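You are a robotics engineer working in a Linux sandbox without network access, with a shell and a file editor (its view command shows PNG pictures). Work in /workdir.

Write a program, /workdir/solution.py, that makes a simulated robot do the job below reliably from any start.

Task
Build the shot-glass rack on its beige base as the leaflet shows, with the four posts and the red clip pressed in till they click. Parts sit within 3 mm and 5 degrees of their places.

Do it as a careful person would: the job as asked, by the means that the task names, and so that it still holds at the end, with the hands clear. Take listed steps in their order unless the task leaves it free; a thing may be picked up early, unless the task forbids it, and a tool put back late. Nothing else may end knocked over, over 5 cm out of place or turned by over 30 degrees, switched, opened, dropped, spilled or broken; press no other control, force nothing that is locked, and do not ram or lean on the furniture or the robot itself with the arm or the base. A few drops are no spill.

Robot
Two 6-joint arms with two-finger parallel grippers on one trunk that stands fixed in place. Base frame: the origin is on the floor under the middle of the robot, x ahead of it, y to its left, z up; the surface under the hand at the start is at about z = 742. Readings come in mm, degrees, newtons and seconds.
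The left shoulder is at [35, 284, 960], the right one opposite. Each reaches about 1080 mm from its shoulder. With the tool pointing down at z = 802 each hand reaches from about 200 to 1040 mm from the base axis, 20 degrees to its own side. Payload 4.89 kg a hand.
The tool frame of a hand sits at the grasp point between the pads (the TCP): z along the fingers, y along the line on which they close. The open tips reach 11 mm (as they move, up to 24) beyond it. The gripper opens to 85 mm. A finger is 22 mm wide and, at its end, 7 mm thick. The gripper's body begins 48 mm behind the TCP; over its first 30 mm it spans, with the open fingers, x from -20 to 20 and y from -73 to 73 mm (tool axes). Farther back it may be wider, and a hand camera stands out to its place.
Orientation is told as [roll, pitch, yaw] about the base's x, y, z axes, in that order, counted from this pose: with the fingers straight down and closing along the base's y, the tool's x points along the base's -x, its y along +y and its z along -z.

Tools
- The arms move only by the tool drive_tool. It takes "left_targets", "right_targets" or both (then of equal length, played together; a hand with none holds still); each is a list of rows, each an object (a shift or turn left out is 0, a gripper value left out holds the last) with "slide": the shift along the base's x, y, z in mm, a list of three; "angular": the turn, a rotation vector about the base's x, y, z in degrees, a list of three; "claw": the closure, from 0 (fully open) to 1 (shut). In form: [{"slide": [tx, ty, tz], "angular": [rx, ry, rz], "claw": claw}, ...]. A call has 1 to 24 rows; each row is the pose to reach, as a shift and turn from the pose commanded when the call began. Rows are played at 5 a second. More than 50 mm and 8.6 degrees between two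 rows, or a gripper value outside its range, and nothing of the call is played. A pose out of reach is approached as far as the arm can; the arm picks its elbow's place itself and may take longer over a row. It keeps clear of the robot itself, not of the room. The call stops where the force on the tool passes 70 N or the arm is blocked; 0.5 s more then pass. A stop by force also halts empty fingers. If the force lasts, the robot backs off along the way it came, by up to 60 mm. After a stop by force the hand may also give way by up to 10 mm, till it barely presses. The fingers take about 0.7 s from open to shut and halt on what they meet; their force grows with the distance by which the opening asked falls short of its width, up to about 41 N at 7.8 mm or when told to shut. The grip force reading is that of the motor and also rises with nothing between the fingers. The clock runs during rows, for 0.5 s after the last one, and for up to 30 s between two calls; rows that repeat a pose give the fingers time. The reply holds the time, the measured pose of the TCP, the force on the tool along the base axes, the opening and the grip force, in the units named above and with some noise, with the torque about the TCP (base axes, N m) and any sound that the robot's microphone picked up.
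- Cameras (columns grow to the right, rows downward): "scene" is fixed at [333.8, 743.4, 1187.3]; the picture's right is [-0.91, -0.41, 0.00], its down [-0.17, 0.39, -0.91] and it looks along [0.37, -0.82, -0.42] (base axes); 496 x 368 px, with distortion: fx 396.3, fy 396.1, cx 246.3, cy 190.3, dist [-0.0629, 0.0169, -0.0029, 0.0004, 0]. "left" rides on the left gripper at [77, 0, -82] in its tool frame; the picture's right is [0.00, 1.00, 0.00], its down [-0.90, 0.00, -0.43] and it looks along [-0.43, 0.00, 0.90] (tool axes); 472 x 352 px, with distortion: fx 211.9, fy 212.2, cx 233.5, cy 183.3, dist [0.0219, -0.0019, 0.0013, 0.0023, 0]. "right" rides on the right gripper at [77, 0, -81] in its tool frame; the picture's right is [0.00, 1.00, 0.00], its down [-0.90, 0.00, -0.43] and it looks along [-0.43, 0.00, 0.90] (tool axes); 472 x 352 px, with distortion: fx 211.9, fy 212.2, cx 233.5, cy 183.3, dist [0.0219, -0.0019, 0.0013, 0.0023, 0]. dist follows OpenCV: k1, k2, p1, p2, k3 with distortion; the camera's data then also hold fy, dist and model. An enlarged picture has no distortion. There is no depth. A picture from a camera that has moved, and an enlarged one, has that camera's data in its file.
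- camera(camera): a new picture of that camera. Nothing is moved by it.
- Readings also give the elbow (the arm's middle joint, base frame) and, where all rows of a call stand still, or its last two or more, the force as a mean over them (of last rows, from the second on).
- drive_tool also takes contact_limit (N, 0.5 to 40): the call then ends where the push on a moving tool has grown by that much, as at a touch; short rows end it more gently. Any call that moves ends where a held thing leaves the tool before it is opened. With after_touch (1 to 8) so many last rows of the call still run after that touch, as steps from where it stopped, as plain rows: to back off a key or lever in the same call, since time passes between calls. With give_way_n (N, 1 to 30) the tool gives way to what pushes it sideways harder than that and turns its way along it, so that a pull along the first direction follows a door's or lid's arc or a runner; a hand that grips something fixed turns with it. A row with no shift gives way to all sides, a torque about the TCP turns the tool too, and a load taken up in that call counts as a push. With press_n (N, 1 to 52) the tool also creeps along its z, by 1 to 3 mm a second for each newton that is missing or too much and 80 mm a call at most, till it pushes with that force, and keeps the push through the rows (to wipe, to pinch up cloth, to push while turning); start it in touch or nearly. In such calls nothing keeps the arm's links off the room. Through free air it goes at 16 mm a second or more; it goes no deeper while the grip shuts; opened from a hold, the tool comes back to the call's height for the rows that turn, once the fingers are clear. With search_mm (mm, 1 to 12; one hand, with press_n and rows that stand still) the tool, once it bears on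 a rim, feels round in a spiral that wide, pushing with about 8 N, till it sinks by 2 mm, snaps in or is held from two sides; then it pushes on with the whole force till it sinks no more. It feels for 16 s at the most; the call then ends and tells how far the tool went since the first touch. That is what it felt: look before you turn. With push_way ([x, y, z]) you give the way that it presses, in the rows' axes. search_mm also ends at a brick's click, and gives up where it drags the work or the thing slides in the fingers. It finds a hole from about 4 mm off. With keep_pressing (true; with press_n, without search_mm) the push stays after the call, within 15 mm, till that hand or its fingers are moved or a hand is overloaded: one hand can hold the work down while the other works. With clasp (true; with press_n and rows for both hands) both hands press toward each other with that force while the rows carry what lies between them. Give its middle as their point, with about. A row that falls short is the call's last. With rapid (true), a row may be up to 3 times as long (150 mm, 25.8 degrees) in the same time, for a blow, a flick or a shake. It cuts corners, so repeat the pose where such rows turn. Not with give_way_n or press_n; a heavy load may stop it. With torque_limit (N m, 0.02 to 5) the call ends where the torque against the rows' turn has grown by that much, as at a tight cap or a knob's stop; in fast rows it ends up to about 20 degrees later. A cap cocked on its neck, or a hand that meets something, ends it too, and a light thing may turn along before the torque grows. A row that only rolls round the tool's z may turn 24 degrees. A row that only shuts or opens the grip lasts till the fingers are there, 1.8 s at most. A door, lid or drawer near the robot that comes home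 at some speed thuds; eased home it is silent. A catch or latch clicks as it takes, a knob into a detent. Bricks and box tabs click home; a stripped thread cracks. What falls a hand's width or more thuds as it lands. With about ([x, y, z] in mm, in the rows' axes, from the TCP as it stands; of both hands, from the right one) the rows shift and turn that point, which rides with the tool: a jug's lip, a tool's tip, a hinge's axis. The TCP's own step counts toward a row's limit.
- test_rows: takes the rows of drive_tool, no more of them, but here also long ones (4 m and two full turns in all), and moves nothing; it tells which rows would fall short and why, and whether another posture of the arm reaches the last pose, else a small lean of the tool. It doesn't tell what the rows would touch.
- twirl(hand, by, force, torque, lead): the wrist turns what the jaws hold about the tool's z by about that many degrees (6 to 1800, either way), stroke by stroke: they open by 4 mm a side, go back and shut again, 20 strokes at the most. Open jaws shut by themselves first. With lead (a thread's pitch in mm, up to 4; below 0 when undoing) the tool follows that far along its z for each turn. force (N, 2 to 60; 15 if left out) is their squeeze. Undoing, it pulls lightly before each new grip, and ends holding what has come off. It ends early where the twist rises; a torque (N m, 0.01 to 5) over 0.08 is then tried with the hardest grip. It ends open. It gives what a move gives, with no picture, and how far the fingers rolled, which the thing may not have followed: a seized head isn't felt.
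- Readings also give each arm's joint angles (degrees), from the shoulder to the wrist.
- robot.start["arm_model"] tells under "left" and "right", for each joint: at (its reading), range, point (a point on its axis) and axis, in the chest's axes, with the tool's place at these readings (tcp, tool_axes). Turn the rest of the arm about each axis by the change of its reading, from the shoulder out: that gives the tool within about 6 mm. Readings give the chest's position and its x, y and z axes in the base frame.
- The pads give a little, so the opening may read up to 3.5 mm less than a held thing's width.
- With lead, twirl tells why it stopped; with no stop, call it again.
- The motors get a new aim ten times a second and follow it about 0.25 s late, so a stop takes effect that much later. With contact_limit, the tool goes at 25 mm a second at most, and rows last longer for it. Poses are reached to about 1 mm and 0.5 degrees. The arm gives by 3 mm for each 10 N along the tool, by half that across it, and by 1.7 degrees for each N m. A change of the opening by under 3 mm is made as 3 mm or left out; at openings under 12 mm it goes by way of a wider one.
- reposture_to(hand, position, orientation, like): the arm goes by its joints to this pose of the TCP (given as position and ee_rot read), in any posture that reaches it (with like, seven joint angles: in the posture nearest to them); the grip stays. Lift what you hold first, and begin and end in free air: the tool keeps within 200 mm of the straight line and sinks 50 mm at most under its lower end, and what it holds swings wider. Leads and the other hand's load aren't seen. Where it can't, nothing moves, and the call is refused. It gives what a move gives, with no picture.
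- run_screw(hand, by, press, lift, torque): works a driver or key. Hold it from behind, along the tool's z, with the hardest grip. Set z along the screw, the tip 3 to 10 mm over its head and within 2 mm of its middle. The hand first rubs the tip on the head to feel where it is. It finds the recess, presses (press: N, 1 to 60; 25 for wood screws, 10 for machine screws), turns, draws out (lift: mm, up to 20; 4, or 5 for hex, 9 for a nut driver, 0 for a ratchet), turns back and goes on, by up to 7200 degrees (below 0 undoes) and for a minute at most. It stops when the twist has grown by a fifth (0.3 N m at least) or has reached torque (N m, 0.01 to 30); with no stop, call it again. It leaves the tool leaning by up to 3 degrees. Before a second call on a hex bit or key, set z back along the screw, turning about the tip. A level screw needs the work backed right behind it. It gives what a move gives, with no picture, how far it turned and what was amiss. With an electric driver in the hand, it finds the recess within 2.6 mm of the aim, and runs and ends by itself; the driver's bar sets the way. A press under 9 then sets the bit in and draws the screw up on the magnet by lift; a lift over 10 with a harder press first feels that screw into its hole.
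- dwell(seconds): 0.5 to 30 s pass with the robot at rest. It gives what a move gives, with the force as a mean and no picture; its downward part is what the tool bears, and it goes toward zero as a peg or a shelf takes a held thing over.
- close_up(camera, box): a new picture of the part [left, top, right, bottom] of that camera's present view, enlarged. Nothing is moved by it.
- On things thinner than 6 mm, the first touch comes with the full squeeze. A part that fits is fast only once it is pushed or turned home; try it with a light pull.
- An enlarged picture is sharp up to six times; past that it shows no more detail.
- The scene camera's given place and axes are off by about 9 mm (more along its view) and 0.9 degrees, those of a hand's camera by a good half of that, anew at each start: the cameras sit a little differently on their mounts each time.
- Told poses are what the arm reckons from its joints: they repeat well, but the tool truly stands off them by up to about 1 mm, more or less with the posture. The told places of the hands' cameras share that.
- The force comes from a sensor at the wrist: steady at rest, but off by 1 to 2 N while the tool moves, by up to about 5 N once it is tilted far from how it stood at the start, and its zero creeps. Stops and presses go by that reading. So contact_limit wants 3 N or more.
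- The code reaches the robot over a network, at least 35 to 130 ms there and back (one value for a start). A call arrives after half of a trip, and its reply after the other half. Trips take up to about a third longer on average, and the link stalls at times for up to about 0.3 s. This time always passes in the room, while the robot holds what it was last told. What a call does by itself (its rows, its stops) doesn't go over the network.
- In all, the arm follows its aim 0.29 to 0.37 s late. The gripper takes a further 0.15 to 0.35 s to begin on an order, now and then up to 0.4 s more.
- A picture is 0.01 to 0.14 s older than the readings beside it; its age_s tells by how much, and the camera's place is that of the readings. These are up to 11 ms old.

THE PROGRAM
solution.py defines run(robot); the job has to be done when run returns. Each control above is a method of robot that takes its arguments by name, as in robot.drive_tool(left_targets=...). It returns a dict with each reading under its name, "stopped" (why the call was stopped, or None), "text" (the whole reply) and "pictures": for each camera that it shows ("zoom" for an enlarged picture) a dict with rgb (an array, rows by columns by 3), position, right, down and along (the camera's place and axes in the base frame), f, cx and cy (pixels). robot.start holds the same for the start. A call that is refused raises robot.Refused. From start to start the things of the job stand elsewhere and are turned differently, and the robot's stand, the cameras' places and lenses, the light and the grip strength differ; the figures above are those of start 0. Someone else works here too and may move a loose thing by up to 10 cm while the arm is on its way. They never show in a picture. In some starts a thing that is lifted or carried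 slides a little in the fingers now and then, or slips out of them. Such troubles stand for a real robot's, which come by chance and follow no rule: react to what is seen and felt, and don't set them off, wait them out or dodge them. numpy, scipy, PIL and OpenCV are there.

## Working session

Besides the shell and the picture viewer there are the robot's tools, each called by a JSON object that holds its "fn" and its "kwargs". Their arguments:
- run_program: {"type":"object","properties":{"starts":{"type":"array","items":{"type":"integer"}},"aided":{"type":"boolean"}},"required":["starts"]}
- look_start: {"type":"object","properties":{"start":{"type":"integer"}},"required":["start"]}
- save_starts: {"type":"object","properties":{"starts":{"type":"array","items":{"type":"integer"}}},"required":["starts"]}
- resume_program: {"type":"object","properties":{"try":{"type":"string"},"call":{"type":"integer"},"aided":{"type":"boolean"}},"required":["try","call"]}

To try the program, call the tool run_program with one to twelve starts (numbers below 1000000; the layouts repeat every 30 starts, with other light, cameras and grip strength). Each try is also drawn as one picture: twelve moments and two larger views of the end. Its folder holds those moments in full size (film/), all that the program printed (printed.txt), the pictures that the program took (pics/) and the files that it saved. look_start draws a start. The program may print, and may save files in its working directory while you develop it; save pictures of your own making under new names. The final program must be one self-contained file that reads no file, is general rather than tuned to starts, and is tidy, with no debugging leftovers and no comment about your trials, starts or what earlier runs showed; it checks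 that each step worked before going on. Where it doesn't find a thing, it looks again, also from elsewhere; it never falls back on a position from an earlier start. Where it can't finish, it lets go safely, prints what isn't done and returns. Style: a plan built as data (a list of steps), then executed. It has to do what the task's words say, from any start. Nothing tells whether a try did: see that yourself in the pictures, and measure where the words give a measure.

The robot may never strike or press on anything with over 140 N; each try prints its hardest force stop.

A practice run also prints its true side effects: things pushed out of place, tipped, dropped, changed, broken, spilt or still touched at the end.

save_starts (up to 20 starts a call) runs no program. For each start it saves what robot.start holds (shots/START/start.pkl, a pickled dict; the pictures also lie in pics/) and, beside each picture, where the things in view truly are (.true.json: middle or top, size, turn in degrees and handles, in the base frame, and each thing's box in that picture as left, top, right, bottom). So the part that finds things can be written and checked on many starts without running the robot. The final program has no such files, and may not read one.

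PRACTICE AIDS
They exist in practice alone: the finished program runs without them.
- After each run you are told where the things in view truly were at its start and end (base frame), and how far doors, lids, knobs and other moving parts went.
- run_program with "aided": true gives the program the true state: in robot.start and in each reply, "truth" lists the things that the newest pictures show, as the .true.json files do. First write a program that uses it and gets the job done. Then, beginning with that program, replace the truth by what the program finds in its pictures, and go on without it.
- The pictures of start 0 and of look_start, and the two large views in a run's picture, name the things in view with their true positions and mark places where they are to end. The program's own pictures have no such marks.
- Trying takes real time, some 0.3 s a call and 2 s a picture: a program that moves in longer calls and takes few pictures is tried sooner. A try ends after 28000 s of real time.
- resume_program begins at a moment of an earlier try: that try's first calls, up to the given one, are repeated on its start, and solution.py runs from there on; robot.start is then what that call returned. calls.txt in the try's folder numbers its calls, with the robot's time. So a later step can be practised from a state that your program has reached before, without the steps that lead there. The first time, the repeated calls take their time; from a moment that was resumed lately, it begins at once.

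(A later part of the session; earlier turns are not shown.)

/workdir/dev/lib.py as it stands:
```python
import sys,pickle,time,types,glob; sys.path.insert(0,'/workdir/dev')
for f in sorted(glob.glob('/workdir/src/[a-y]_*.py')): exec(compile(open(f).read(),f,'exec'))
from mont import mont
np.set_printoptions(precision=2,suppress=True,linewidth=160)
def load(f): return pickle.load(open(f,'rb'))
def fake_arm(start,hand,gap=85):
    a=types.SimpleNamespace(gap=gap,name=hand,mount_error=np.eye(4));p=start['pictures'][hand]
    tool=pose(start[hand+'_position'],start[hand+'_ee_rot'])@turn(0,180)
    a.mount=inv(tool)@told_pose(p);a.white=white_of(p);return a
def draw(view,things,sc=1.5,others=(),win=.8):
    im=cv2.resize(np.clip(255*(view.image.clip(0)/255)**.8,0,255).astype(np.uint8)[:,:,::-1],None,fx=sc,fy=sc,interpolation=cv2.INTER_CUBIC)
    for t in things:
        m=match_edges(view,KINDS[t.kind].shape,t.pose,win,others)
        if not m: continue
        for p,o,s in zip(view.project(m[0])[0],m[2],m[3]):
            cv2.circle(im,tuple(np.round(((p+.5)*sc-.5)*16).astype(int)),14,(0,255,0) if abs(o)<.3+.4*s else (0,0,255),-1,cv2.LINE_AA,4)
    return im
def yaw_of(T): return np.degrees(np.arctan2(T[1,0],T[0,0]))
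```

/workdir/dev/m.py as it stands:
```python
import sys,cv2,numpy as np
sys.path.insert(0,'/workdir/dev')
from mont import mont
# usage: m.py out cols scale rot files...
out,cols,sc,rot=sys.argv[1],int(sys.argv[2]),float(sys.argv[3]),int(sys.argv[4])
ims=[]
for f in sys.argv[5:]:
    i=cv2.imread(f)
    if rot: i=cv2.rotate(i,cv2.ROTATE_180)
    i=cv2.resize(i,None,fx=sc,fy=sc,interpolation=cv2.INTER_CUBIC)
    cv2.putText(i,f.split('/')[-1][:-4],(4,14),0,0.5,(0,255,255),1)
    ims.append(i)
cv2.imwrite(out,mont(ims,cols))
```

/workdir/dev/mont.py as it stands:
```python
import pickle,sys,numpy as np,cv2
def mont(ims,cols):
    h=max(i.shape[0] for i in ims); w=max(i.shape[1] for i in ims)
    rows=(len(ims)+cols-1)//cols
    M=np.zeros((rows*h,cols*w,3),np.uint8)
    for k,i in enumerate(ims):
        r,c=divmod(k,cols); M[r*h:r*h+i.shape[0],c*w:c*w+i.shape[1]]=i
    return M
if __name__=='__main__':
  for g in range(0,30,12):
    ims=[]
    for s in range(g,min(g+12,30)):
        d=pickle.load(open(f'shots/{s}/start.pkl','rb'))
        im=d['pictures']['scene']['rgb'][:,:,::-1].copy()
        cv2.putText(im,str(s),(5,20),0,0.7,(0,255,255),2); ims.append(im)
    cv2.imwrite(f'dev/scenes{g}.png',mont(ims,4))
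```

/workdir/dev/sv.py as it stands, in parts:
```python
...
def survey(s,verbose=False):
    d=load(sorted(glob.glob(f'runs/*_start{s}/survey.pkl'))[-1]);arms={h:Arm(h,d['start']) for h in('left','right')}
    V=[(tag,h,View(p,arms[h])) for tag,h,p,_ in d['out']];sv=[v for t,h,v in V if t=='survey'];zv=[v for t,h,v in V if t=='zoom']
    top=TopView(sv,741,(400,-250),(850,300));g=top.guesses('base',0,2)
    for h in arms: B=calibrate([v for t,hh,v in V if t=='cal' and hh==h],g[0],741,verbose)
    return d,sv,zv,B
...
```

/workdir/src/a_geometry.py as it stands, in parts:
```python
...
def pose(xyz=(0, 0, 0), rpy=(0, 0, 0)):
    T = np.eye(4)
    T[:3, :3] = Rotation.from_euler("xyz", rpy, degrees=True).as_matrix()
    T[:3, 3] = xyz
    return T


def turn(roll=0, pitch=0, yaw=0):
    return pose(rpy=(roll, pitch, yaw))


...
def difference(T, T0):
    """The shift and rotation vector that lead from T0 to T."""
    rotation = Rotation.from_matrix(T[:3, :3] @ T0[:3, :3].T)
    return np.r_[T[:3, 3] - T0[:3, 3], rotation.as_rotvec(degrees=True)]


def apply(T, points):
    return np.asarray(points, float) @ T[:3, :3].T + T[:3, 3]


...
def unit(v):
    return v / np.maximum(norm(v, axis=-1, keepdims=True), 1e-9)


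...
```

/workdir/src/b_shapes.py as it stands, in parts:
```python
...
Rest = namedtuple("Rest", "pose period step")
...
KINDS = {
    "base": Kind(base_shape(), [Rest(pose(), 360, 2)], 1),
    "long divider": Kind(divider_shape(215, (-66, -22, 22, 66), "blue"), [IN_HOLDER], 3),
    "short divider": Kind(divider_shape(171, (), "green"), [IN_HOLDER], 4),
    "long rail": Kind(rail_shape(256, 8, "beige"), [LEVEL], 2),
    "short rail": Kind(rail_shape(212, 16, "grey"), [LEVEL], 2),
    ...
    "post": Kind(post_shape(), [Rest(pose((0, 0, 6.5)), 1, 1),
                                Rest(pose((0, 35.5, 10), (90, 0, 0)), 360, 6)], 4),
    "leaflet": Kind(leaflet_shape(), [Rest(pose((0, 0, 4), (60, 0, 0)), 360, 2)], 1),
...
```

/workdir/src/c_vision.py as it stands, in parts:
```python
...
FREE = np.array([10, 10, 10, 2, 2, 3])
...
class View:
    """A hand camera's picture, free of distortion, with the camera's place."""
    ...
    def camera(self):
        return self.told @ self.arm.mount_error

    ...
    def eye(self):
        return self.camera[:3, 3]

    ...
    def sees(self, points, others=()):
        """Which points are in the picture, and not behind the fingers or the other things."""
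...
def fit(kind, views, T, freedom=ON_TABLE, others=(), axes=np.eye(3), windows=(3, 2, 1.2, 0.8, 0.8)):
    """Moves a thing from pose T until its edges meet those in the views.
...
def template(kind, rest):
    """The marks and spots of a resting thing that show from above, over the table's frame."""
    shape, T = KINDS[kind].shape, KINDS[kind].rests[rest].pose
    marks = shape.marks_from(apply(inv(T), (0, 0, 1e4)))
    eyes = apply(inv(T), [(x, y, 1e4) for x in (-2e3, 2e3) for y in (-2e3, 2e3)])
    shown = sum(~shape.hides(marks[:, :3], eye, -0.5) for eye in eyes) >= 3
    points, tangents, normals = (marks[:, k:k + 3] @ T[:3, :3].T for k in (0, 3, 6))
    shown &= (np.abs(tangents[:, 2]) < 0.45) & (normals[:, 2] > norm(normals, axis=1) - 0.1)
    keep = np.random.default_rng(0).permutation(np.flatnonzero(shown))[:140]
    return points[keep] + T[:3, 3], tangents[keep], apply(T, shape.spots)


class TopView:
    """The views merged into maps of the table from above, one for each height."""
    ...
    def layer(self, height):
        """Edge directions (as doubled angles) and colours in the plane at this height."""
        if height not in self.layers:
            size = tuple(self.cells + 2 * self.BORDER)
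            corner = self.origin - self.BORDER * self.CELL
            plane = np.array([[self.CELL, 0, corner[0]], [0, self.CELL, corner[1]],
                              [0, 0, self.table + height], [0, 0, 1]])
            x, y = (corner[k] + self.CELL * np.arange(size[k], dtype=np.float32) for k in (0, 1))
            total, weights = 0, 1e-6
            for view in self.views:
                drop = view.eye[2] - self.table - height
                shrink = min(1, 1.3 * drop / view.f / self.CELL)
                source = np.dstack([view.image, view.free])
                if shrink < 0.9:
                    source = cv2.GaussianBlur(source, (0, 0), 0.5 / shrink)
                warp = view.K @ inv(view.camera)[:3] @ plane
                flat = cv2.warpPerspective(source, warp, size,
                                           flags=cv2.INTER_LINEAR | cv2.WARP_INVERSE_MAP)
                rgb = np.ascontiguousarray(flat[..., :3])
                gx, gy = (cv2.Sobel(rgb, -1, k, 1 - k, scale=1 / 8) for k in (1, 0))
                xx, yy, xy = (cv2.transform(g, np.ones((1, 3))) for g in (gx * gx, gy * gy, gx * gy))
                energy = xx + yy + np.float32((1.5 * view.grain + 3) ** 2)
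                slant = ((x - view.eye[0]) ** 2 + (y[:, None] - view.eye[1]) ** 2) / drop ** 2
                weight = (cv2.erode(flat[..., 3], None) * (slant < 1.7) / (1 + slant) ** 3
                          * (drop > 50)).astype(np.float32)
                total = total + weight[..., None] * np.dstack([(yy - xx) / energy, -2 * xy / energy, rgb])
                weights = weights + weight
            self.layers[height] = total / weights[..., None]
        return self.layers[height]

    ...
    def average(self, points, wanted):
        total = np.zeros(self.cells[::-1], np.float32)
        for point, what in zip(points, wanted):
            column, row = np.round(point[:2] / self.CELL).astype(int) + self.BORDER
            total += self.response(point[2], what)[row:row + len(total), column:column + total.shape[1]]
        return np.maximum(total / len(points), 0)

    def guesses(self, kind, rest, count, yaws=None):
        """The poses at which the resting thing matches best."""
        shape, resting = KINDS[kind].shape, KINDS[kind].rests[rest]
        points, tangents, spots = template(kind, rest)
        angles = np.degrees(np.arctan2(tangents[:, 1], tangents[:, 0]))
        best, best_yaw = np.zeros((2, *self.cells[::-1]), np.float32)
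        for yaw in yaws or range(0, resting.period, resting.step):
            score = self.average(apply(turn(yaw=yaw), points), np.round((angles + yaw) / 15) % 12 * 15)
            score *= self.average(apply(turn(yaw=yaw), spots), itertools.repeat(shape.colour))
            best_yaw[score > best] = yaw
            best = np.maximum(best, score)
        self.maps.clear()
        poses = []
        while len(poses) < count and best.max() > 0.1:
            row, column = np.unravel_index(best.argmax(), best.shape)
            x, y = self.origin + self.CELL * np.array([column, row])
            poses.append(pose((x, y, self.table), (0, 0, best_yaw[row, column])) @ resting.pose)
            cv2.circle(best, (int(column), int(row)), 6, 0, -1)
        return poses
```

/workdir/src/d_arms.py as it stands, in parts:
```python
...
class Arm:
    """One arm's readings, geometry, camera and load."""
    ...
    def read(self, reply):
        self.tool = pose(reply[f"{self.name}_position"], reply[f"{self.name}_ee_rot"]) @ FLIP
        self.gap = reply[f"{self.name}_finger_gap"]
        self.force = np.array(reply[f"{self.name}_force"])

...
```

View /workdir/dev/v.png

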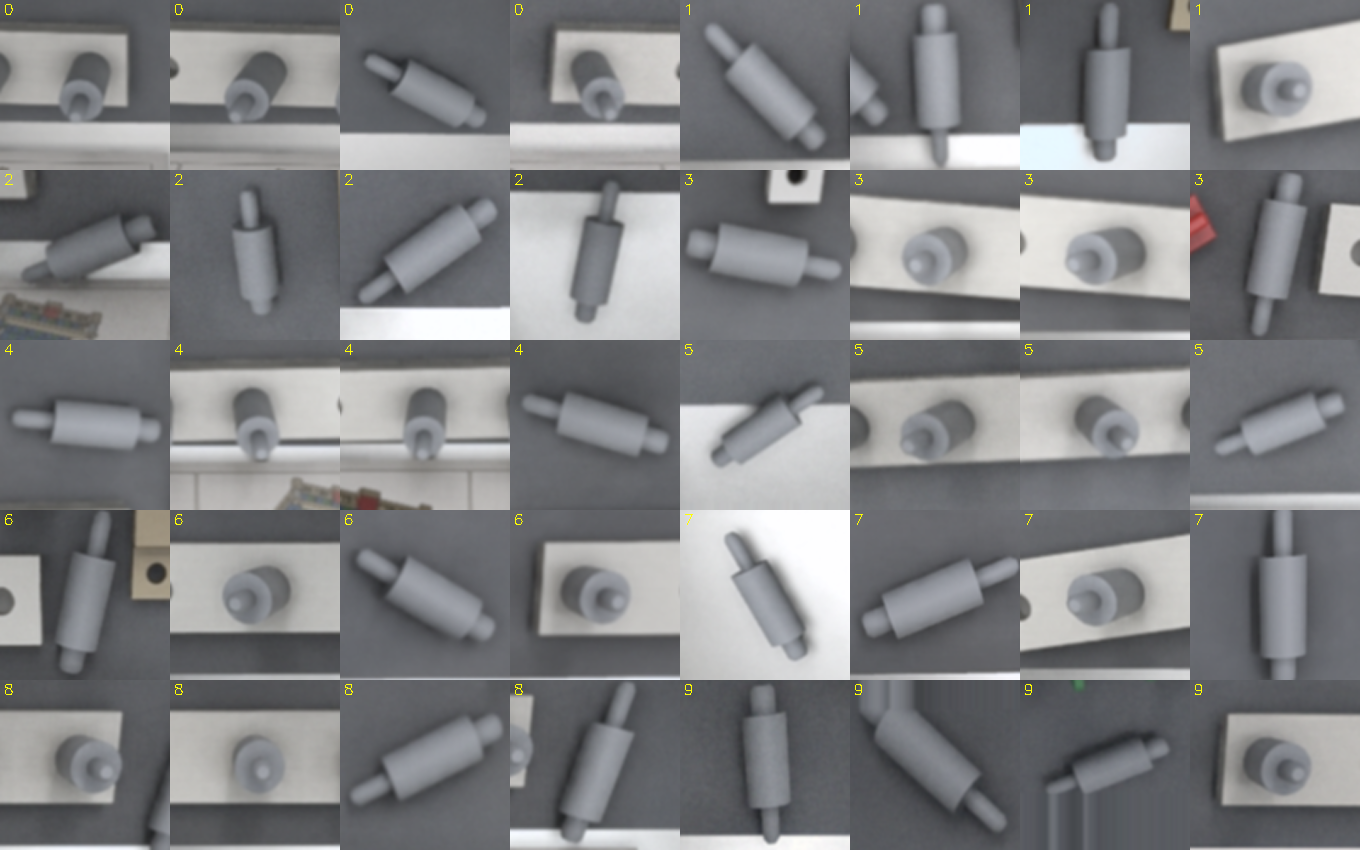

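```bash
cd /workdir && cat > dev/t4.py <<'E'
from sv import *
for s in map(int,sys.argv[1:]):
    d,sv,zv,B=survey(s)
    top=TopView(sv+zv,B[2,3],(440,-520),(960,520))
    tr=[np.array(t['centre']) for t in d['truth'] if 'post' in t['name'] and t['centre'][2]<760]
    t0=time.time();G=top.guesses('post',1,25);t1=time.time();out=[]
    for i,g in enumerate(G):
        c=apply(g,KINDS['post'].shape.middle)
        near=sorted([v for v in zv if v.sees(c[None])[0]],key=lambda v:norm(v.eye[:2]-c[:2]))[:2] or sorted(sv,key=lambda v:norm(v.eye[:2]+(60,0)-c[:2]))[:2]
        t=fit('post',near,g);c=apply(t.pose,KINDS['post'].shape.middle)
        out.append((round(float(t.quality),2),i,'T' if min(norm(c-x) for x in tr)<5 else tuple(int(x) for x in c[:2])))
    print(s,len(tr),round(t1-t0,1),round(time.time()-t1,1),sorted(out,key=lambda o:-o[0])[:7])
E
python3 dev/t4.py 0 1 2 3 4 5 6 8 9
```

```text
0 1 0.8 0.4 [(0.64, 0, 'T'), (0.36, 22, (885, -64)), (0.32, 1, (698, 235)), (0.32, 9, (886, -16)), (0.28, 11, (677, 235)), (0.27, 7, (688, 345)), (0.26, 2, (571, 339))]
1 3 0.9 0.4 [(0.93, 0, 'T'), (0.89, 5, 'T'), (0.8, 16, 'T'), (0.32, 22, (790, -12)), (0.29, 4, (788, -56)), (0.28, 20, (791, -197)), (0.25, 3, (662, 227))]
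2 4 0.9 0.3 [(0.92, 10, 'T'), (0.83, 20, 'T'), (0.47, 0, 'T'), (0.44, 19, (452, 120)), (0.37, 23, (529, -461)), (0.36, 1, (534, 372)), (0.36, 4, (790, 189))]
3 2 0.8 0.4 [(0.97, 0, 'T'), (0.71, 1, 'T'), (0.46, 11, (862, -152)), (0.4, 20, (865, -136)), (0.35, 16, (468, 37)), (0.35, 19, (648, 340)), (0.3, 4, (674, 224))]
4 2 0.8 0.3 [(0.97, 1, 'T'), (0.79, 0, 'T'), (0.37, 5, (771, 433)), (0.29, 10, (637, 435)), (0.29, 19, (757, 433)), (0.27, 8, (500, -510)), (0.26, 11, (539, -510))]
5 2 0.9 0.4 [(0.78, 2, 'T'), (0.4, 13, (542, -42)), (0.37, 16, (540, -133)), (0.36, 8, (542, -104)), (0.33, 3, (542, -64)), (0.3, 22, (524, -102)), (0.28, 24, (716, 182))]
6 2 0.9 0.4 [(0.92, 0, 'T'), (0.79, 1, 'T'), (0.51, 8, (669, 224)), (0.48, 3, (688, 225)), (0.4, 5, (863, -149)), (0.37, 9, (538, -381)), (0.37, 12, (863, -126))]
8 2 0.9 0.4 [(0.93, 2, 'T'), (0.9, 6, 'T'), (0.4, 19, (475, -103)), (0.26, 7, (501, -511)), (0.26, 10, (514, -509)), (0.26, 14, (732, 460)), (0.24, 8, (656, 315))]
9 3 0.9 0.4 [(0.82, 7, 'T'), (0.77, 0, 'T'), (0.71, 1, 'T'), (0.47, 8, (790, -79)), (0.44, 12, (790, -66)), (0.4, 4, (668, 229)), (0.4, 9, (789, 56))]
```

```bash
cd /workdir && python3 - <<'E'
s=open('/workdir/src/c_vision.py').read()
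s=s.replace('''    shown &= (np.abs(tangents[:, 2]) < 0.45) & (normals[:, 2] > norm(normals, axis=1) - 0.1)
    keep = np.random.default_rng(0).permutation(np.flatnonzero(shown))[:140]
    return points[keep] + T[:3, 3], tangents[keep], apply(T, shape.spots)
''','''    shown &= (np.abs(tangents[:, 2]) < 0.9) & (normals[:, 2] > norm(normals, axis=1) - 0.1)
    angles = np.degrees(np.arctan2(tangents[:, 1], tangents[:, 0]))
    groups = []
    for group in (np.abs(tangents[:, 0]) > 0.99, np.abs(tangents[:, 0]) <= 0.99):
        keep = np.random.default_rng(0).permutation(np.flatnonzero(shown & group))[:70]
        groups.append((points[keep] + T[:3, 3], angles[keep]))
    return groups, apply(T, shape.spots)
''')
s=s.replace('''        points, tangents, spots = template(kind, rest)
        angles = np.degrees(np.arctan2(tangents[:, 1], tangents[:, 0]))
''','''        groups, spots = template(kind, rest)
''')
s=s.replace('''            score = self.average(apply(turn(yaw=yaw), points), np.round((angles + yaw) / 15) % 12 * 15)
            score *= self.average(apply(turn(yaw=yaw), spots), itertools.repeat(shape.colour))
''','''            turned = turn(yaw=yaw)
            score = self.average(apply(turned, spots), itertools.repeat(shape.colour))
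            for points, angles in groups:
                score *= self.average(apply(turned, points), np.round((angles + yaw) / 15) % 12 * 15) ** 0.5
''')
s=s.replace('''(slant < 1.7) / (1 + slant) ** 3
''','''(slant < 1.7) / (1 + slant) ** 3 / shrink
''')
open('/workdir/src/c_vision.py','w').write(s)
s=open('/workdir/src/b_shapes.py').read()
s=s.replace('Rest(pose((0, 35.5, 10), (90, 0, 0)), 360, 6)','Rest(pose((0, 35.5, 10), (90, 0, 0)), 360, 6)')
open('/workdir/src/b_shapes.py','w').write(s)
E
python3 dev/t4.py 0 1 2 3 4 5 6 8 9
```

```text
0 1 1.4 0.3 [(0.66, 0, 'T'), (0.65, 16, (615, -101)), (0.56, 1, (735, 64)), (0.51, 7, (731, 76)), (0.49, 4, (859, -72)), (0.46, 21, (613, -85)), (0.44, 20, (866, 432))]
1 3 1.4 0.4 [(0.93, 8, 'T'), (0.89, 0, 'T'), (0.5, 3, (536, 67)), (0.47, 18, (693, 112)), (0.46, 11, (514, -46)), (0.45, 20, (580, 66)), (0.42, 12, (493, -67))]
2 4 1.5 0.3 [(0.92, 15, 'T'), (0.83, 12, 'T'), (0.5, 20, (478, 137)), (0.44, 11, (496, 115)), (0.44, 16, (502, 155)), (0.42, 2, (448, 85)), (0.42, 7, (747, 92))]
3 2 1.6 0.3 [(0.97, 0, 'T'), (0.68, 1, 'T'), (0.53, 24, (486, 73)), (0.51, 16, (589, 87)), (0.49, 14, (539, -75)), (0.47, 4, (517, -77)), (0.46, 22, (571, 59))]
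4 2 1.3 0.3 [(0.77, 8, 'T'), (0.53, 18, (523, 52)), (0.49, 6, (494, 88)), (0.49, 13, (547, 124)), (0.49, 17, (536, 155)), (0.47, 23, (516, 149)), (0.46, 5, (517, 73))]
5 2 1.3 0.3 [(0.6, 12, (578, -90)), (0.59, 3, (557, -90)), (0.57, 15, (600, -105)), (0.56, 7, (578, -106)), (0.56, 10, (578, -133)), (0.54, 14, (600, -132)), (0.53, 17, (600, -90))]
6 2 1.2 0.3 [(0.92, 5, 'T'), (0.79, 4, 'T'), (0.56, 6, (572, 80)), (0.54, 16, (594, 79)), (0.54, 24, (592, 57)), (0.53, 1, (550, 82)), (0.51, 0, (527, 61))]
8 2 1.3 0.3 [(0.9, 1, 'T'), (0.9, 3, 'T'), (0.68, 20, (578, 153)), (0.67, 10, (579, 132)), (0.58, 19, (601, 133)), (0.56, 16, (556, 143)), (0.54, 22, (602, 111))]
9 3 1.3 0.3 [(0.82, 3, 'T'), (0.77, 11, 'T'), (0.71, 15, 'T'), (0.5, 6, (493, 66)), (0.47, 0, (509, 71)), (0.47, 9, (503, -100)), (0.47, 16, (579, -87))]
```

```bash
cd /workdir && cat > dev/t5.py <<'E'
from sv import *
ims=[]
for s in map(int,sys.argv[1:]):
    d,sv,zv,B=survey(s)
    top=TopView(sv+zv,B[2,3],(440,-520),(960,520))
    for t in d['truth']:
      if 'post' in t['name'] and t['centre'][2]<760:
        c=np.array(t['centre']);T=pose((c[0],c[1],B[2,3]),(0,0,t['yaw']-90))
        groups,spots=template('post',1);cell=np.round((c[:2]-top.origin)/2).astype(int)
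        yaw=t['yaw']-90;turned=turn(yaw=yaw)
        r=[top.average(apply(turned,spots),itertools.repeat('grey'))]+[top.average(apply(turned,p),np.round((a+yaw)/15)%12*15) for p,a in groups]
        print(s,c,[round(float(x[cell[1]-1:cell[1]+2,cell[0]-1:cell[0]+2].max()),2) for x in r],[len(g[0]) for g in groups],[round(v.grain,1) for v in (sv[0],zv[0])])
        L=top.layer(12);x,y=cell+top.BORDER;P=L[y-25:y+25,x-25:x+25]
        hsv=np.dstack([(np.arctan2(P[...,1],P[...,0])+np.pi)/np.pi*90,np.full(P.shape[:2],255),norm(P[...,:2],axis=2)*255]).astype(np.uint8)
        ims+=[cv2.resize(i,None,fx=3,fy=3,interpolation=0) for i in(P[...,:1:-1].clip(0,255).astype(np.uint8),cv2.cvtColor(hsv,cv2.COLOR_HSV2BGR))]
cv2.imwrite('dev/v.png',mont(ims,8))
E
python3 dev/t5.py 1 2 4 5 9
```

```text
1 [ 750. -149.  751.] [0.89, 0.82, 0.71] [2, 70] [0.9, 0.8]
1 [761. -99. 751.] [0.89, 0.81, 0.63] [2, 70] [0.9, 0.8]
1 [765. 231. 751.] [0.87, 0.56, 0.0] [2, 70] [0.9, 0.8]
2 [788. 291. 751.] [0.94, 0.67, 0.0] [2, 70] [1.3, 1.1]
2 [638. 257. 751.] [0.88, 0.58, 0.69] [2, 70] [1.3, 1.1]
2 [758. -65. 751.] [0.85, 0.68, 0.71] [2, 70] [1.3, 1.1]
2 [813. 402. 750.] [0.88, 0.73, 0.61] [2, 70] [1.3, 1.1]
4 [792. 208. 751.] [0.88, 0.79, 0.79] [2, 70] [0.8, 0.7]
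4 [788. 100. 751.] [0.88, 0.64, 0.76] [2, 70] [0.8, 0.7]
5 [893. 186. 751.] [0.92, 0.2, 0.01] [2, 70] [1.1, 0.9]
5 [ 841. -161.  751.] [0.86, 0.74, 0.69] [2, 70] [1.1, 0.9]
9 [751. 185. 751.] [0.88, 0.83, 0.72] [2, 70] [1.4, 1.3]
9 [ 680. -199.  751.] [0.86, 0.71, 0.77] [2, 70] [1.4, 1.3]
9 [ 674. -300.  751.] [0.86, 0.7, 0.77] [2, 70] [1.4, 1.3]
```

View /workdir/dev/v.png

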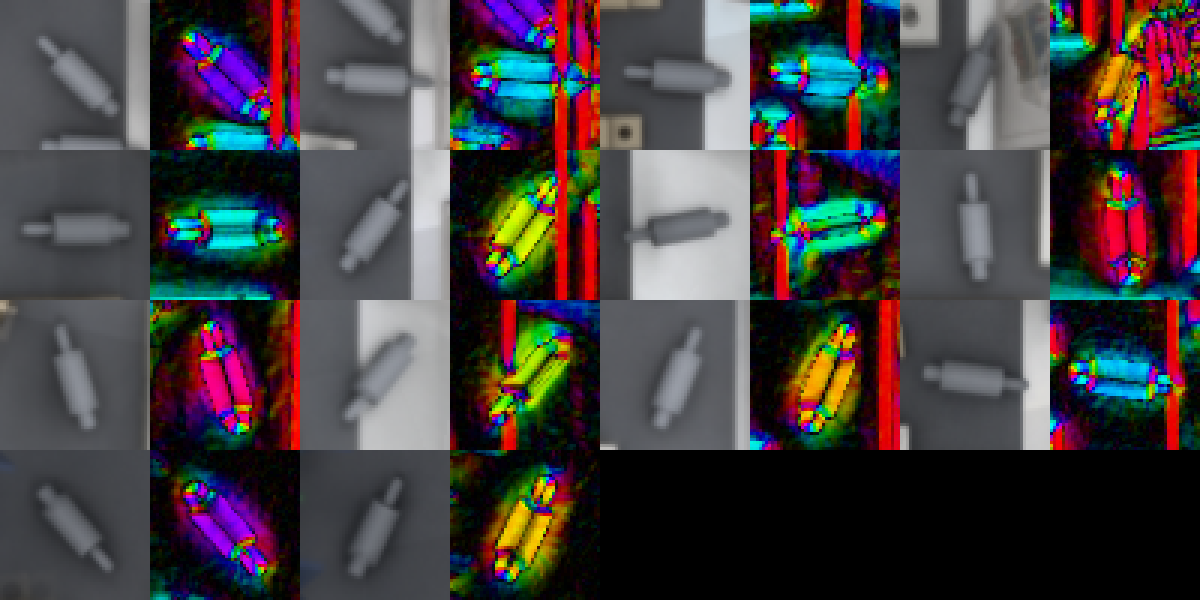

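```bash
cd /workdir && python3 - <<'E'
s=open('/workdir/src/c_vision.py').read()
s=s.replace('''    for group in (np.abs(tangents[:, 0]) > 0.99, np.abs(tangents[:, 0]) <= 0.99):
        keep = np.random.default_rng(0).permutation(np.flatnonzero(shown & group))[:70]
        groups.append((points[keep] + T[:3, 3], angles[keep]))
''','''    lengthwise = np.abs(marks[:, 3 + shape.axis]) > 0.99
    for group in (shown & lengthwise, shown & ~lengthwise):
        keep = np.random.default_rng(0).permutation(np.flatnonzero(group))[:70]
        groups += [(points[keep] + T[:3, 3], angles[keep])] * group.any()
''')
s=s.replace('* group.any()','* bool(len(keep))')
open('/workdir/src/c_vision.py','w').write(s)
E
python3 dev/t4.py 0 1 2 3 4 5 6 8 9
```

```text
0 1 1.6 0.3 [(0.66, 0, 'T'), (0.65, 11, (615, -101)), (0.53, 18, (736, 57)), (0.47, 9, (734, 67)), (0.45, 14, (746, -43)), (0.42, 20, (716, 41)), (0.41, 6, (751, -86))]
1 3 1.6 0.3 [(0.93, 0, 'T'), (0.8, 1, 'T'), (0.59, 15, (582, -111)), (0.49, 5, (540, -110)), (0.48, 4, (492, -46)), (0.46, 9, (514, -46)), (0.44, 13, (536, -67))]
2 4 1.6 0.3 [(0.92, 1, 'T'), (0.83, 17, 'T'), (0.52, 11, 'T'), (0.5, 18, (590, 157)), (0.49, 5, (446, 66)), (0.48, 0, 'T'), (0.44, 14, (463, 176))]
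3 2 1.4 0.3 [(0.97, 1, 'T'), (0.68, 0, 'T'), (0.54, 15, (494, 92)), (0.53, 2, (837, -133)), (0.53, 21, (560, -74)), (0.51, 12, (518, -56)), (0.49, 18, (539, -75))]
4 2 1.0 0.2 [(0.97, 3, 'T'), (0.77, 0, 'T'), (0.51, 24, (541, 83)), (0.5, 22, (536, 170)), (0.49, 19, (547, 124)), (0.46, 10, (517, 73)), (0.44, 13, (545, 151))]
5 2 1.0 0.2 [(0.78, 0, 'T'), (0.64, 16, (563, -106)), (0.63, 13, 'T'), (0.59, 17, (584, -105)), (0.56, 23, (578, -133)), (0.53, 12, (606, -105)), (0.5, 6, (563, -127))]
6 2 1.0 0.3 [(0.92, 1, 'T'), (0.79, 0, 'T'), (0.56, 7, (572, 80)), (0.56, 8, (576, 100)), (0.53, 4, (550, 82)), (0.52, 9, (570, 57)), (0.52, 20, (555, 102))]
8 2 1.0 0.2 [(0.9, 0, 'T'), (0.67, 18, (579, 132)), (0.58, 24, (601, 133)), (0.51, 1, 'T'), (0.5, 4, (536, 129)), (0.49, 5, (516, 106)), (0.44, 6, (537, 108))]
9 3 1.0 0.2 [(0.82, 0, 'T'), (0.77, 1, 'T'), (0.71, 2, 'T'), (0.67, 18, (503, 93)), (0.57, 21, (580, -108)), (0.52, 11, (558, 87)), (0.52, 12, (849, -169))]
```

```bash
cd /workdir && cat > dev/t6.py <<'E'
from sv import *
d=load('runs/008_start7/survey.pkl');arms={h:Arm(h,d['start']) for h in('left','right')}
V=[(tag,h,View(p,arms[h])) for tag,h,p,_ in d['out']];sv=[v for t,h,v in V if t=='survey']
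top=TopView(sv,741,(400,-250),(850,300));g=top.guesses('base',0,2);print([(T[:2,3],yaw_of(T)) for T in g]);B=g[0];ims=[]
for v in [v for t,h,v in V if t=='cal' and h=='right']:
  for dz in(-10,0,10):
    c=B[:2,3];top=TopView([v],741+dz,c-24,c+24);y=yaw_of(B)
    for G in top.guesses('base',0,1,[y+k for k in(-3,-1.5,0,1.5,3)]):
        t=fit('base',[v],G,FREE,windows=(4,3,2,1.5,1,.8,.8));print(dz,round(t.quality,2),difference(G,B),difference(t.pose,B))
        if dz==0: ims.append(draw(v,[t],1))
cv2.imwrite('dev/v.png',mont(ims,3))
E
python3 dev/t6.py; python3 dev/m.py dev/v2.png 2 1.5 1 runs/008_start9/pics/00[3-6]*zoom.png runs/008_start9/pics/02[0-3]*zoom.png 2>&1 | tail -1; ls runs/008_start9/pics | grep png | tr '\n' ' '
```

```text
[(array([574.,  20.]), np.float64(-90.00000000000001)), (array([574.,   2.]), np.float64(-90.00000000000001))]
-10 0.25 [  2.  12. -10.   0.   0.  -3.] [ 1.24 12.97 -9.94  2.14  2.41 -2.27]
0 0.24 [ 0. -8.  0.  0.  0.  0.] [ 0.42 -9.73  4.34 -1.4  -0.95  0.32]
10 0.94 [ 0.  -8.  10.   0.   0.   1.5] [ -0.75 -12.11  15.86  -0.16  -0.46   0.61]
-10 0.3 [  2.  -2. -10.   0.   0.   0.] [  4.07  -1.25 -11.73  -0.45  -0.29   0.64]
0 0.3 [2. 0. 0. 0. 0. 0.] [ 2.97 -1.19  6.05  0.29 -1.11  0.65]
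10 0.99 [ 4.  -2.  10.   0.   0.   1.5] [ 4.58 -1.28 16.62 -0.01  0.03  0.74]
-10 0.33 [  4.   0. -10.   0.   0.   0.] [  3.66   1.73 -11.69   0.29   1.14   0.71]
0 0.31 [6. 0. 0. 0. 0. 0.] [ 6.21 -1.3   1.25  0.5   0.91  0.47]
10 0.99 [ 6.   0.  10.   0.   0.   1.5] [ 4.24  1.98 15.67  0.01  0.28  0.62]
000_left.png 000_right.png 000_scene.png 002_left.png 003_zoom.png 004_right.png 005_zoom.png 007_left.png 008_zoom.png 009_right.png 010_zoom.png 013_left.png 014_zoom.png 015_right.png 016_zoom.png 018_left.png 019_zoom.png 020_right.png 021_zoom.png 024_left.png 026_left.png 029_left.png 031_right.png 034_right.png 036_right.png 
```

```bash
cd /workdir && cat > dev/t7.py <<'E'
from sv import *
ims=[]
for s in map(int,sys.argv[1:]):
    d,sv,zv,B=survey(s)
    top=TopView(sv+zv,B[2,3],(420,-560),(980,600));L=top.layer(12)[120:-120,120:-120,:1:-1]
    ims.append(cv2.resize(np.clip(255*(L.clip(0)/255)**.7,0,255).astype(np.uint8).transpose(1,0,2)[::-1,::-1],None,fx=1.3,fy=1.3,interpolation=cv2.INTER_CUBIC))
cv2.imwrite('dev/v.png',mont(ims,2))
E
python3 dev/t7.py 9 2 8 5 6 4
```

```text
(no output)
```

View /workdir/dev/v.png

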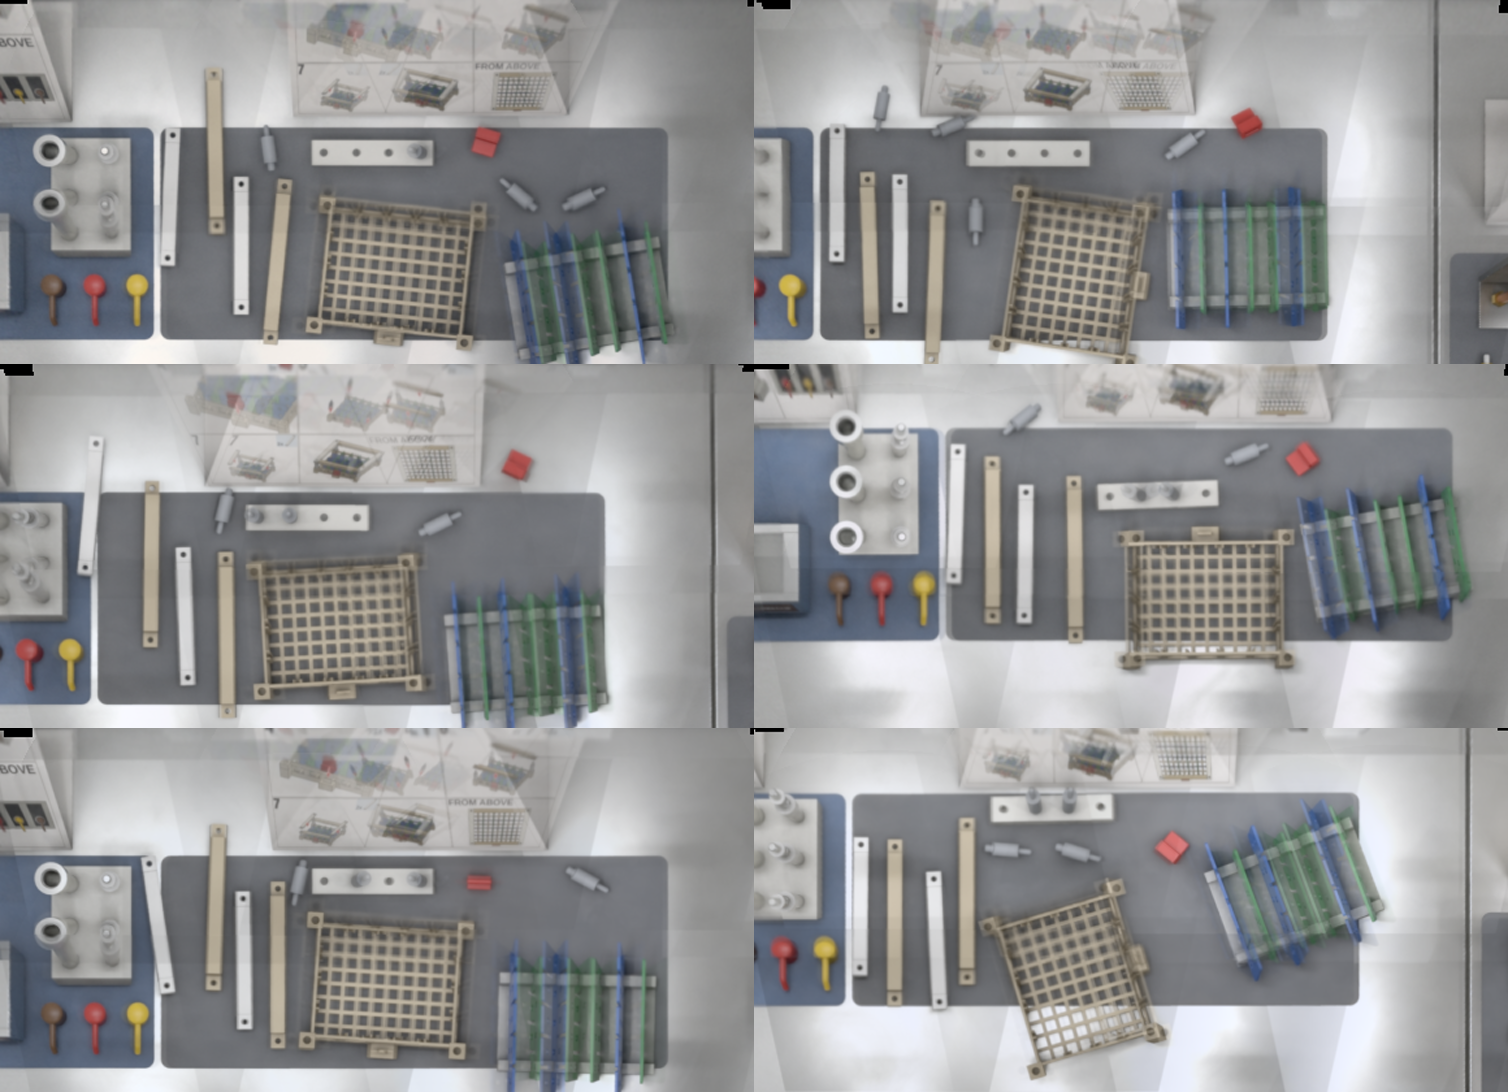

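```bash
cd /workdir && python3 dev/m.py dev/v.png 3 1.1 0 runs/008_start6/pics/000_scene.png runs/008_start8/pics/000_scene.png runs/008_start9/pics/000_scene.png runs/008_start6/pics/00{2_left,3_zoom,8_zoom}.png runs/008_start8/pics/00{2_left,3_zoom,8_zoom}.png
```

```text
(no output)
```

View /workdir/dev/v.png

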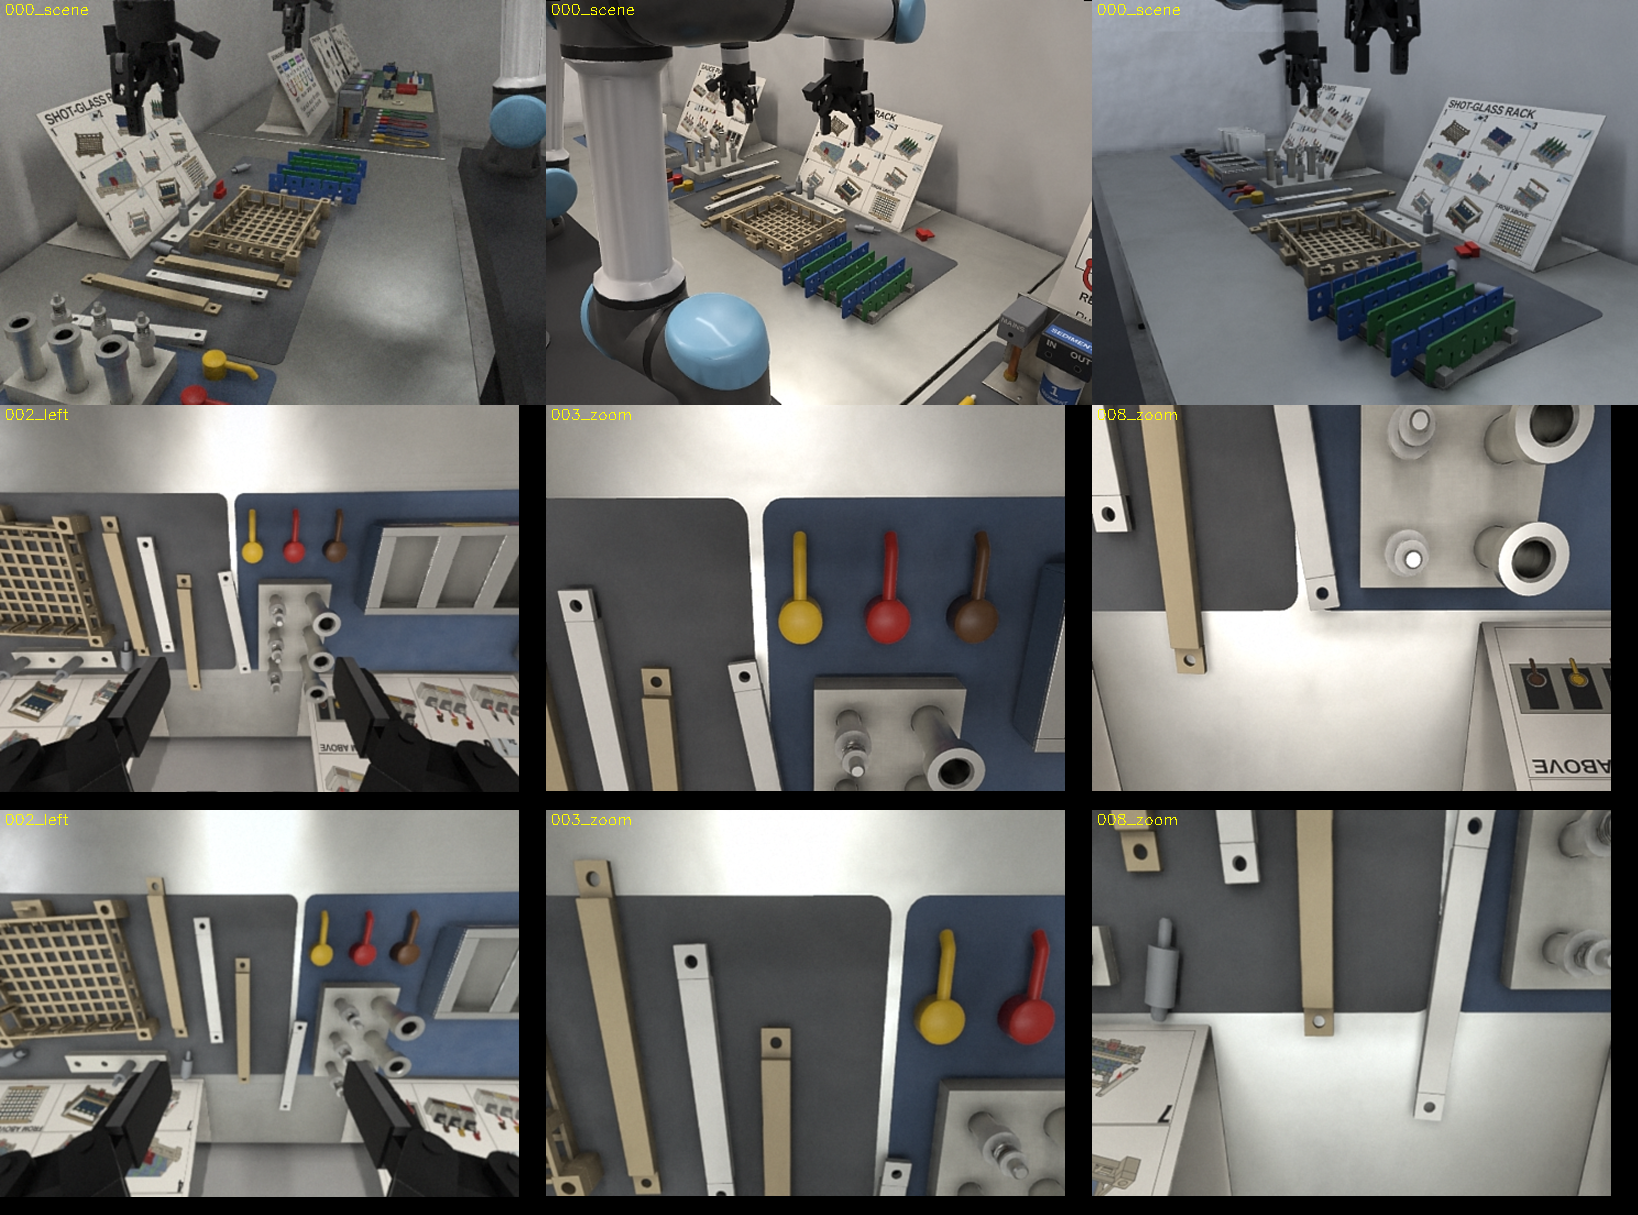

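```bash
cd /workdir && cat > dev/t8.py <<'E'
from sv import *
d,sv,zv,B=survey(6)
def ray(v,p): return v.eye,unit(v.camera[:3,:3]@inv(v.K)@np.r_[p,1])
def at(v,p,z):
    e,r=ray(v,p);return e+r*(z-e[2])/r[2]
a,b=zv[0],zv[2]
for z in (767,800,820,840,860,880):
    print(z,at(a,(282.7,331.8),z),at(b,(297,13.6),z),at(b,(291.8,140),z),' cyl',at(a,((955-546)/1.1,365/1.1),z),at(b,((1553-1092)/1.1,17/1.1),z),at(b,((1534-1092)/1.1,152/1.1),z))
print('block',at(a,((815-546)/1.1,284/1.1),767),at(b,((1361-1092)/1.1,182/1.1),767),at(a,((965-546)/1.1,284/1.1),767))
ims=[]
for h in(26,80,100,120):
    top=TopView(sv+zv,B[2,3],(520,250),(860,560));L=top.layer(h)[120:-120,120:-120,:1:-1]
    ims.append(cv2.resize(np.clip(L,0,255).astype(np.uint8).transpose(1,0,2)[::-1,::-1],None,fx=2.5,fy=2.5,interpolation=cv2.INTER_CUBIC))
cv2.imwrite('dev/v.png',mont(ims,4))
E
python3 dev/t8.py; python3 - <<'E'
import json,glob
for s in range(30):
    T={}
    for f in glob.glob(f'/workdir/shots/{s}/pics/*.true.json'):
        j=json.load(open(f)); j=j if isinstance(j,list) else j.get('things',j)
        for t in j: T[(t['name'],tuple(t['centre']))]=t
    b=[t for t in T.values() if 'base' in t['name']]; r=sorted([t for t in T.values() if 'rail' in t['name']],key=lambda t:t['centre'][1])
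    print(s,[(t['centre'][:2],t['yaw']) for t in b],[(t['centre'][:2],t['yaw']) for t in r[-1:]],len(r))
E
```

```text
767 [660.6  433.18 767.  ] [664.25 433.3  767.  ] [745.43 433.65 767.  ]  cyl [661.09 515.03 767.  ] [665.89 516.14 767.  ] [744.56 516.46 767.  ]
800 [641.91 429.6  800.  ] [668.46 429.7  800.  ] [742.16 430.02 800.  ]  cyl [642.35 503.88 800.  ] [669.95 504.9  800.  ] [741.36 505.19 800.  ]
820 [630.58 427.42 820.  ] [671.01 427.51 820.  ] [740.18 427.81 820.  ]  cyl [630.99 497.12 820.  ] [672.41 498.09 820.  ] [739.43 498.36 820.  ]
840 [619.25 425.25 840.  ] [673.56 425.33 840.  ] [738.19 425.61 840.  ]  cyl [619.64 490.36 840.  ] [674.87 491.28 840.  ] [737.5  491.53 840.  ]
860 [607.92 423.08 860.  ] [676.12 423.15 860.  ] [736.21 423.41 860.  ]  cyl [608.28 483.6  860.  ] [677.33 484.47 860.  ] [735.56 484.71 860.  ]
880 [596.59 420.9  880.  ] [678.67 420.97 880.  ] [734.23 421.21 880.  ]  cyl [596.93 476.84 880.  ] [679.79 477.66 880.  ] [733.63 477.88 880.  ]
block [588.78 398.19 767.  ] [763.91 397.95 767.  ] [589.42 513.97 767.  ]
0 [([663.0, -22.0], -83.0)] [([639.0, 341.0], 1.0)] 4
1 [([548.0, -14.0], -90.0)] [([510.0, 324.0], -5.0)] 4
2 [([554.0, 102.0], -8.0)] [([682.0, 469.0], 0.0)] 4
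3 [([565.0, 3.0], -85.0)] [([576.0, 328.0], -6.0)] 4
4 [([593.0, 102.0], 17.0)] [([705.0, 435.0], 179.0)] 4
5 [([619.0, -98.0], 91.0)] [([747.0, 287.0], -2.0)] 4
6 [([580.0, 4.0], -94.0)] [([675.0, 356.0], 8.0)] 4
7 [([574.0, 13.0], -90.0)] [([503.0, 331.0], 178.0)] 4
8 [([573.0, 78.0], -87.0)] [([761.0, 457.0], 175.0)] 4
9 [([556.0, -10.0], -96.0)] [([675.0, 336.0], -2.0)] 4
10 [([642.0, 50.0], -88.0)] [([665.0, 378.0], -2.0)] 4
11 [([600.0, 83.0], 2.0)] [([668.0, 387.0], -4.0)] 4
12 [([551.0, 98.0], -96.0)] [([668.0, 439.0], -178.0)] 4
13 [([638.0, 48.0], -91.0)] [([659.0, 391.0], 2.0)] 4
14 [([551.0, 144.0], -102.0)] [([567.0, 484.0], -6.0)] 4
15 [([576.0, 38.0], 167.0)] [([607.0, 389.0], -1.0)] 4
16 [([572.0, 130.0], -97.0)] [([605.0, 477.0], 0.0)] 4
17 [([571.0, 157.0], 180.0)] [([468.0, 466.0], -1.0)] 4
18 [([596.0, -65.0], -93.0)] [([611.0, 286.0], -1.0)] 4
19 [([527.0, -28.0], 1.0)] [([660.0, 279.0], -6.0)] 4
20 [([636.0, 52.0], 88.0)] [([594.0, 381.0], 5.0)] 4
21 [([734.0, 106.0], -85.0)] [([728.0, 436.0], -4.0)] 4
22 [([636.0, -83.0], 174.0)] [([758.0, 237.0], 0.0)] 4
23 [([512.0, -8.0], 169.0)] [([640.0, 329.0], 1.0)] 4
24 [([585.0, 159.0], -89.0)] [([655.0, 477.0], 0.0)] 4
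25 [([589.0, 100.0], -90.0)] [([685.0, 427.0], 179.0)] 4
26 [([669.0, 45.0], -98.0)] [([695.0, 382.0], -3.0)] 4
27 [([620.0, 58.0], -87.0)] [([608.0, 380.0], -3.0)] 4
28 [([569.0, 67.0], -4.0)] [([727.0, 393.0], 169.0)] 4
29 [([725.0, 154.0], -92.0)] [([808.0, 483.0], -1.0)] 4
```

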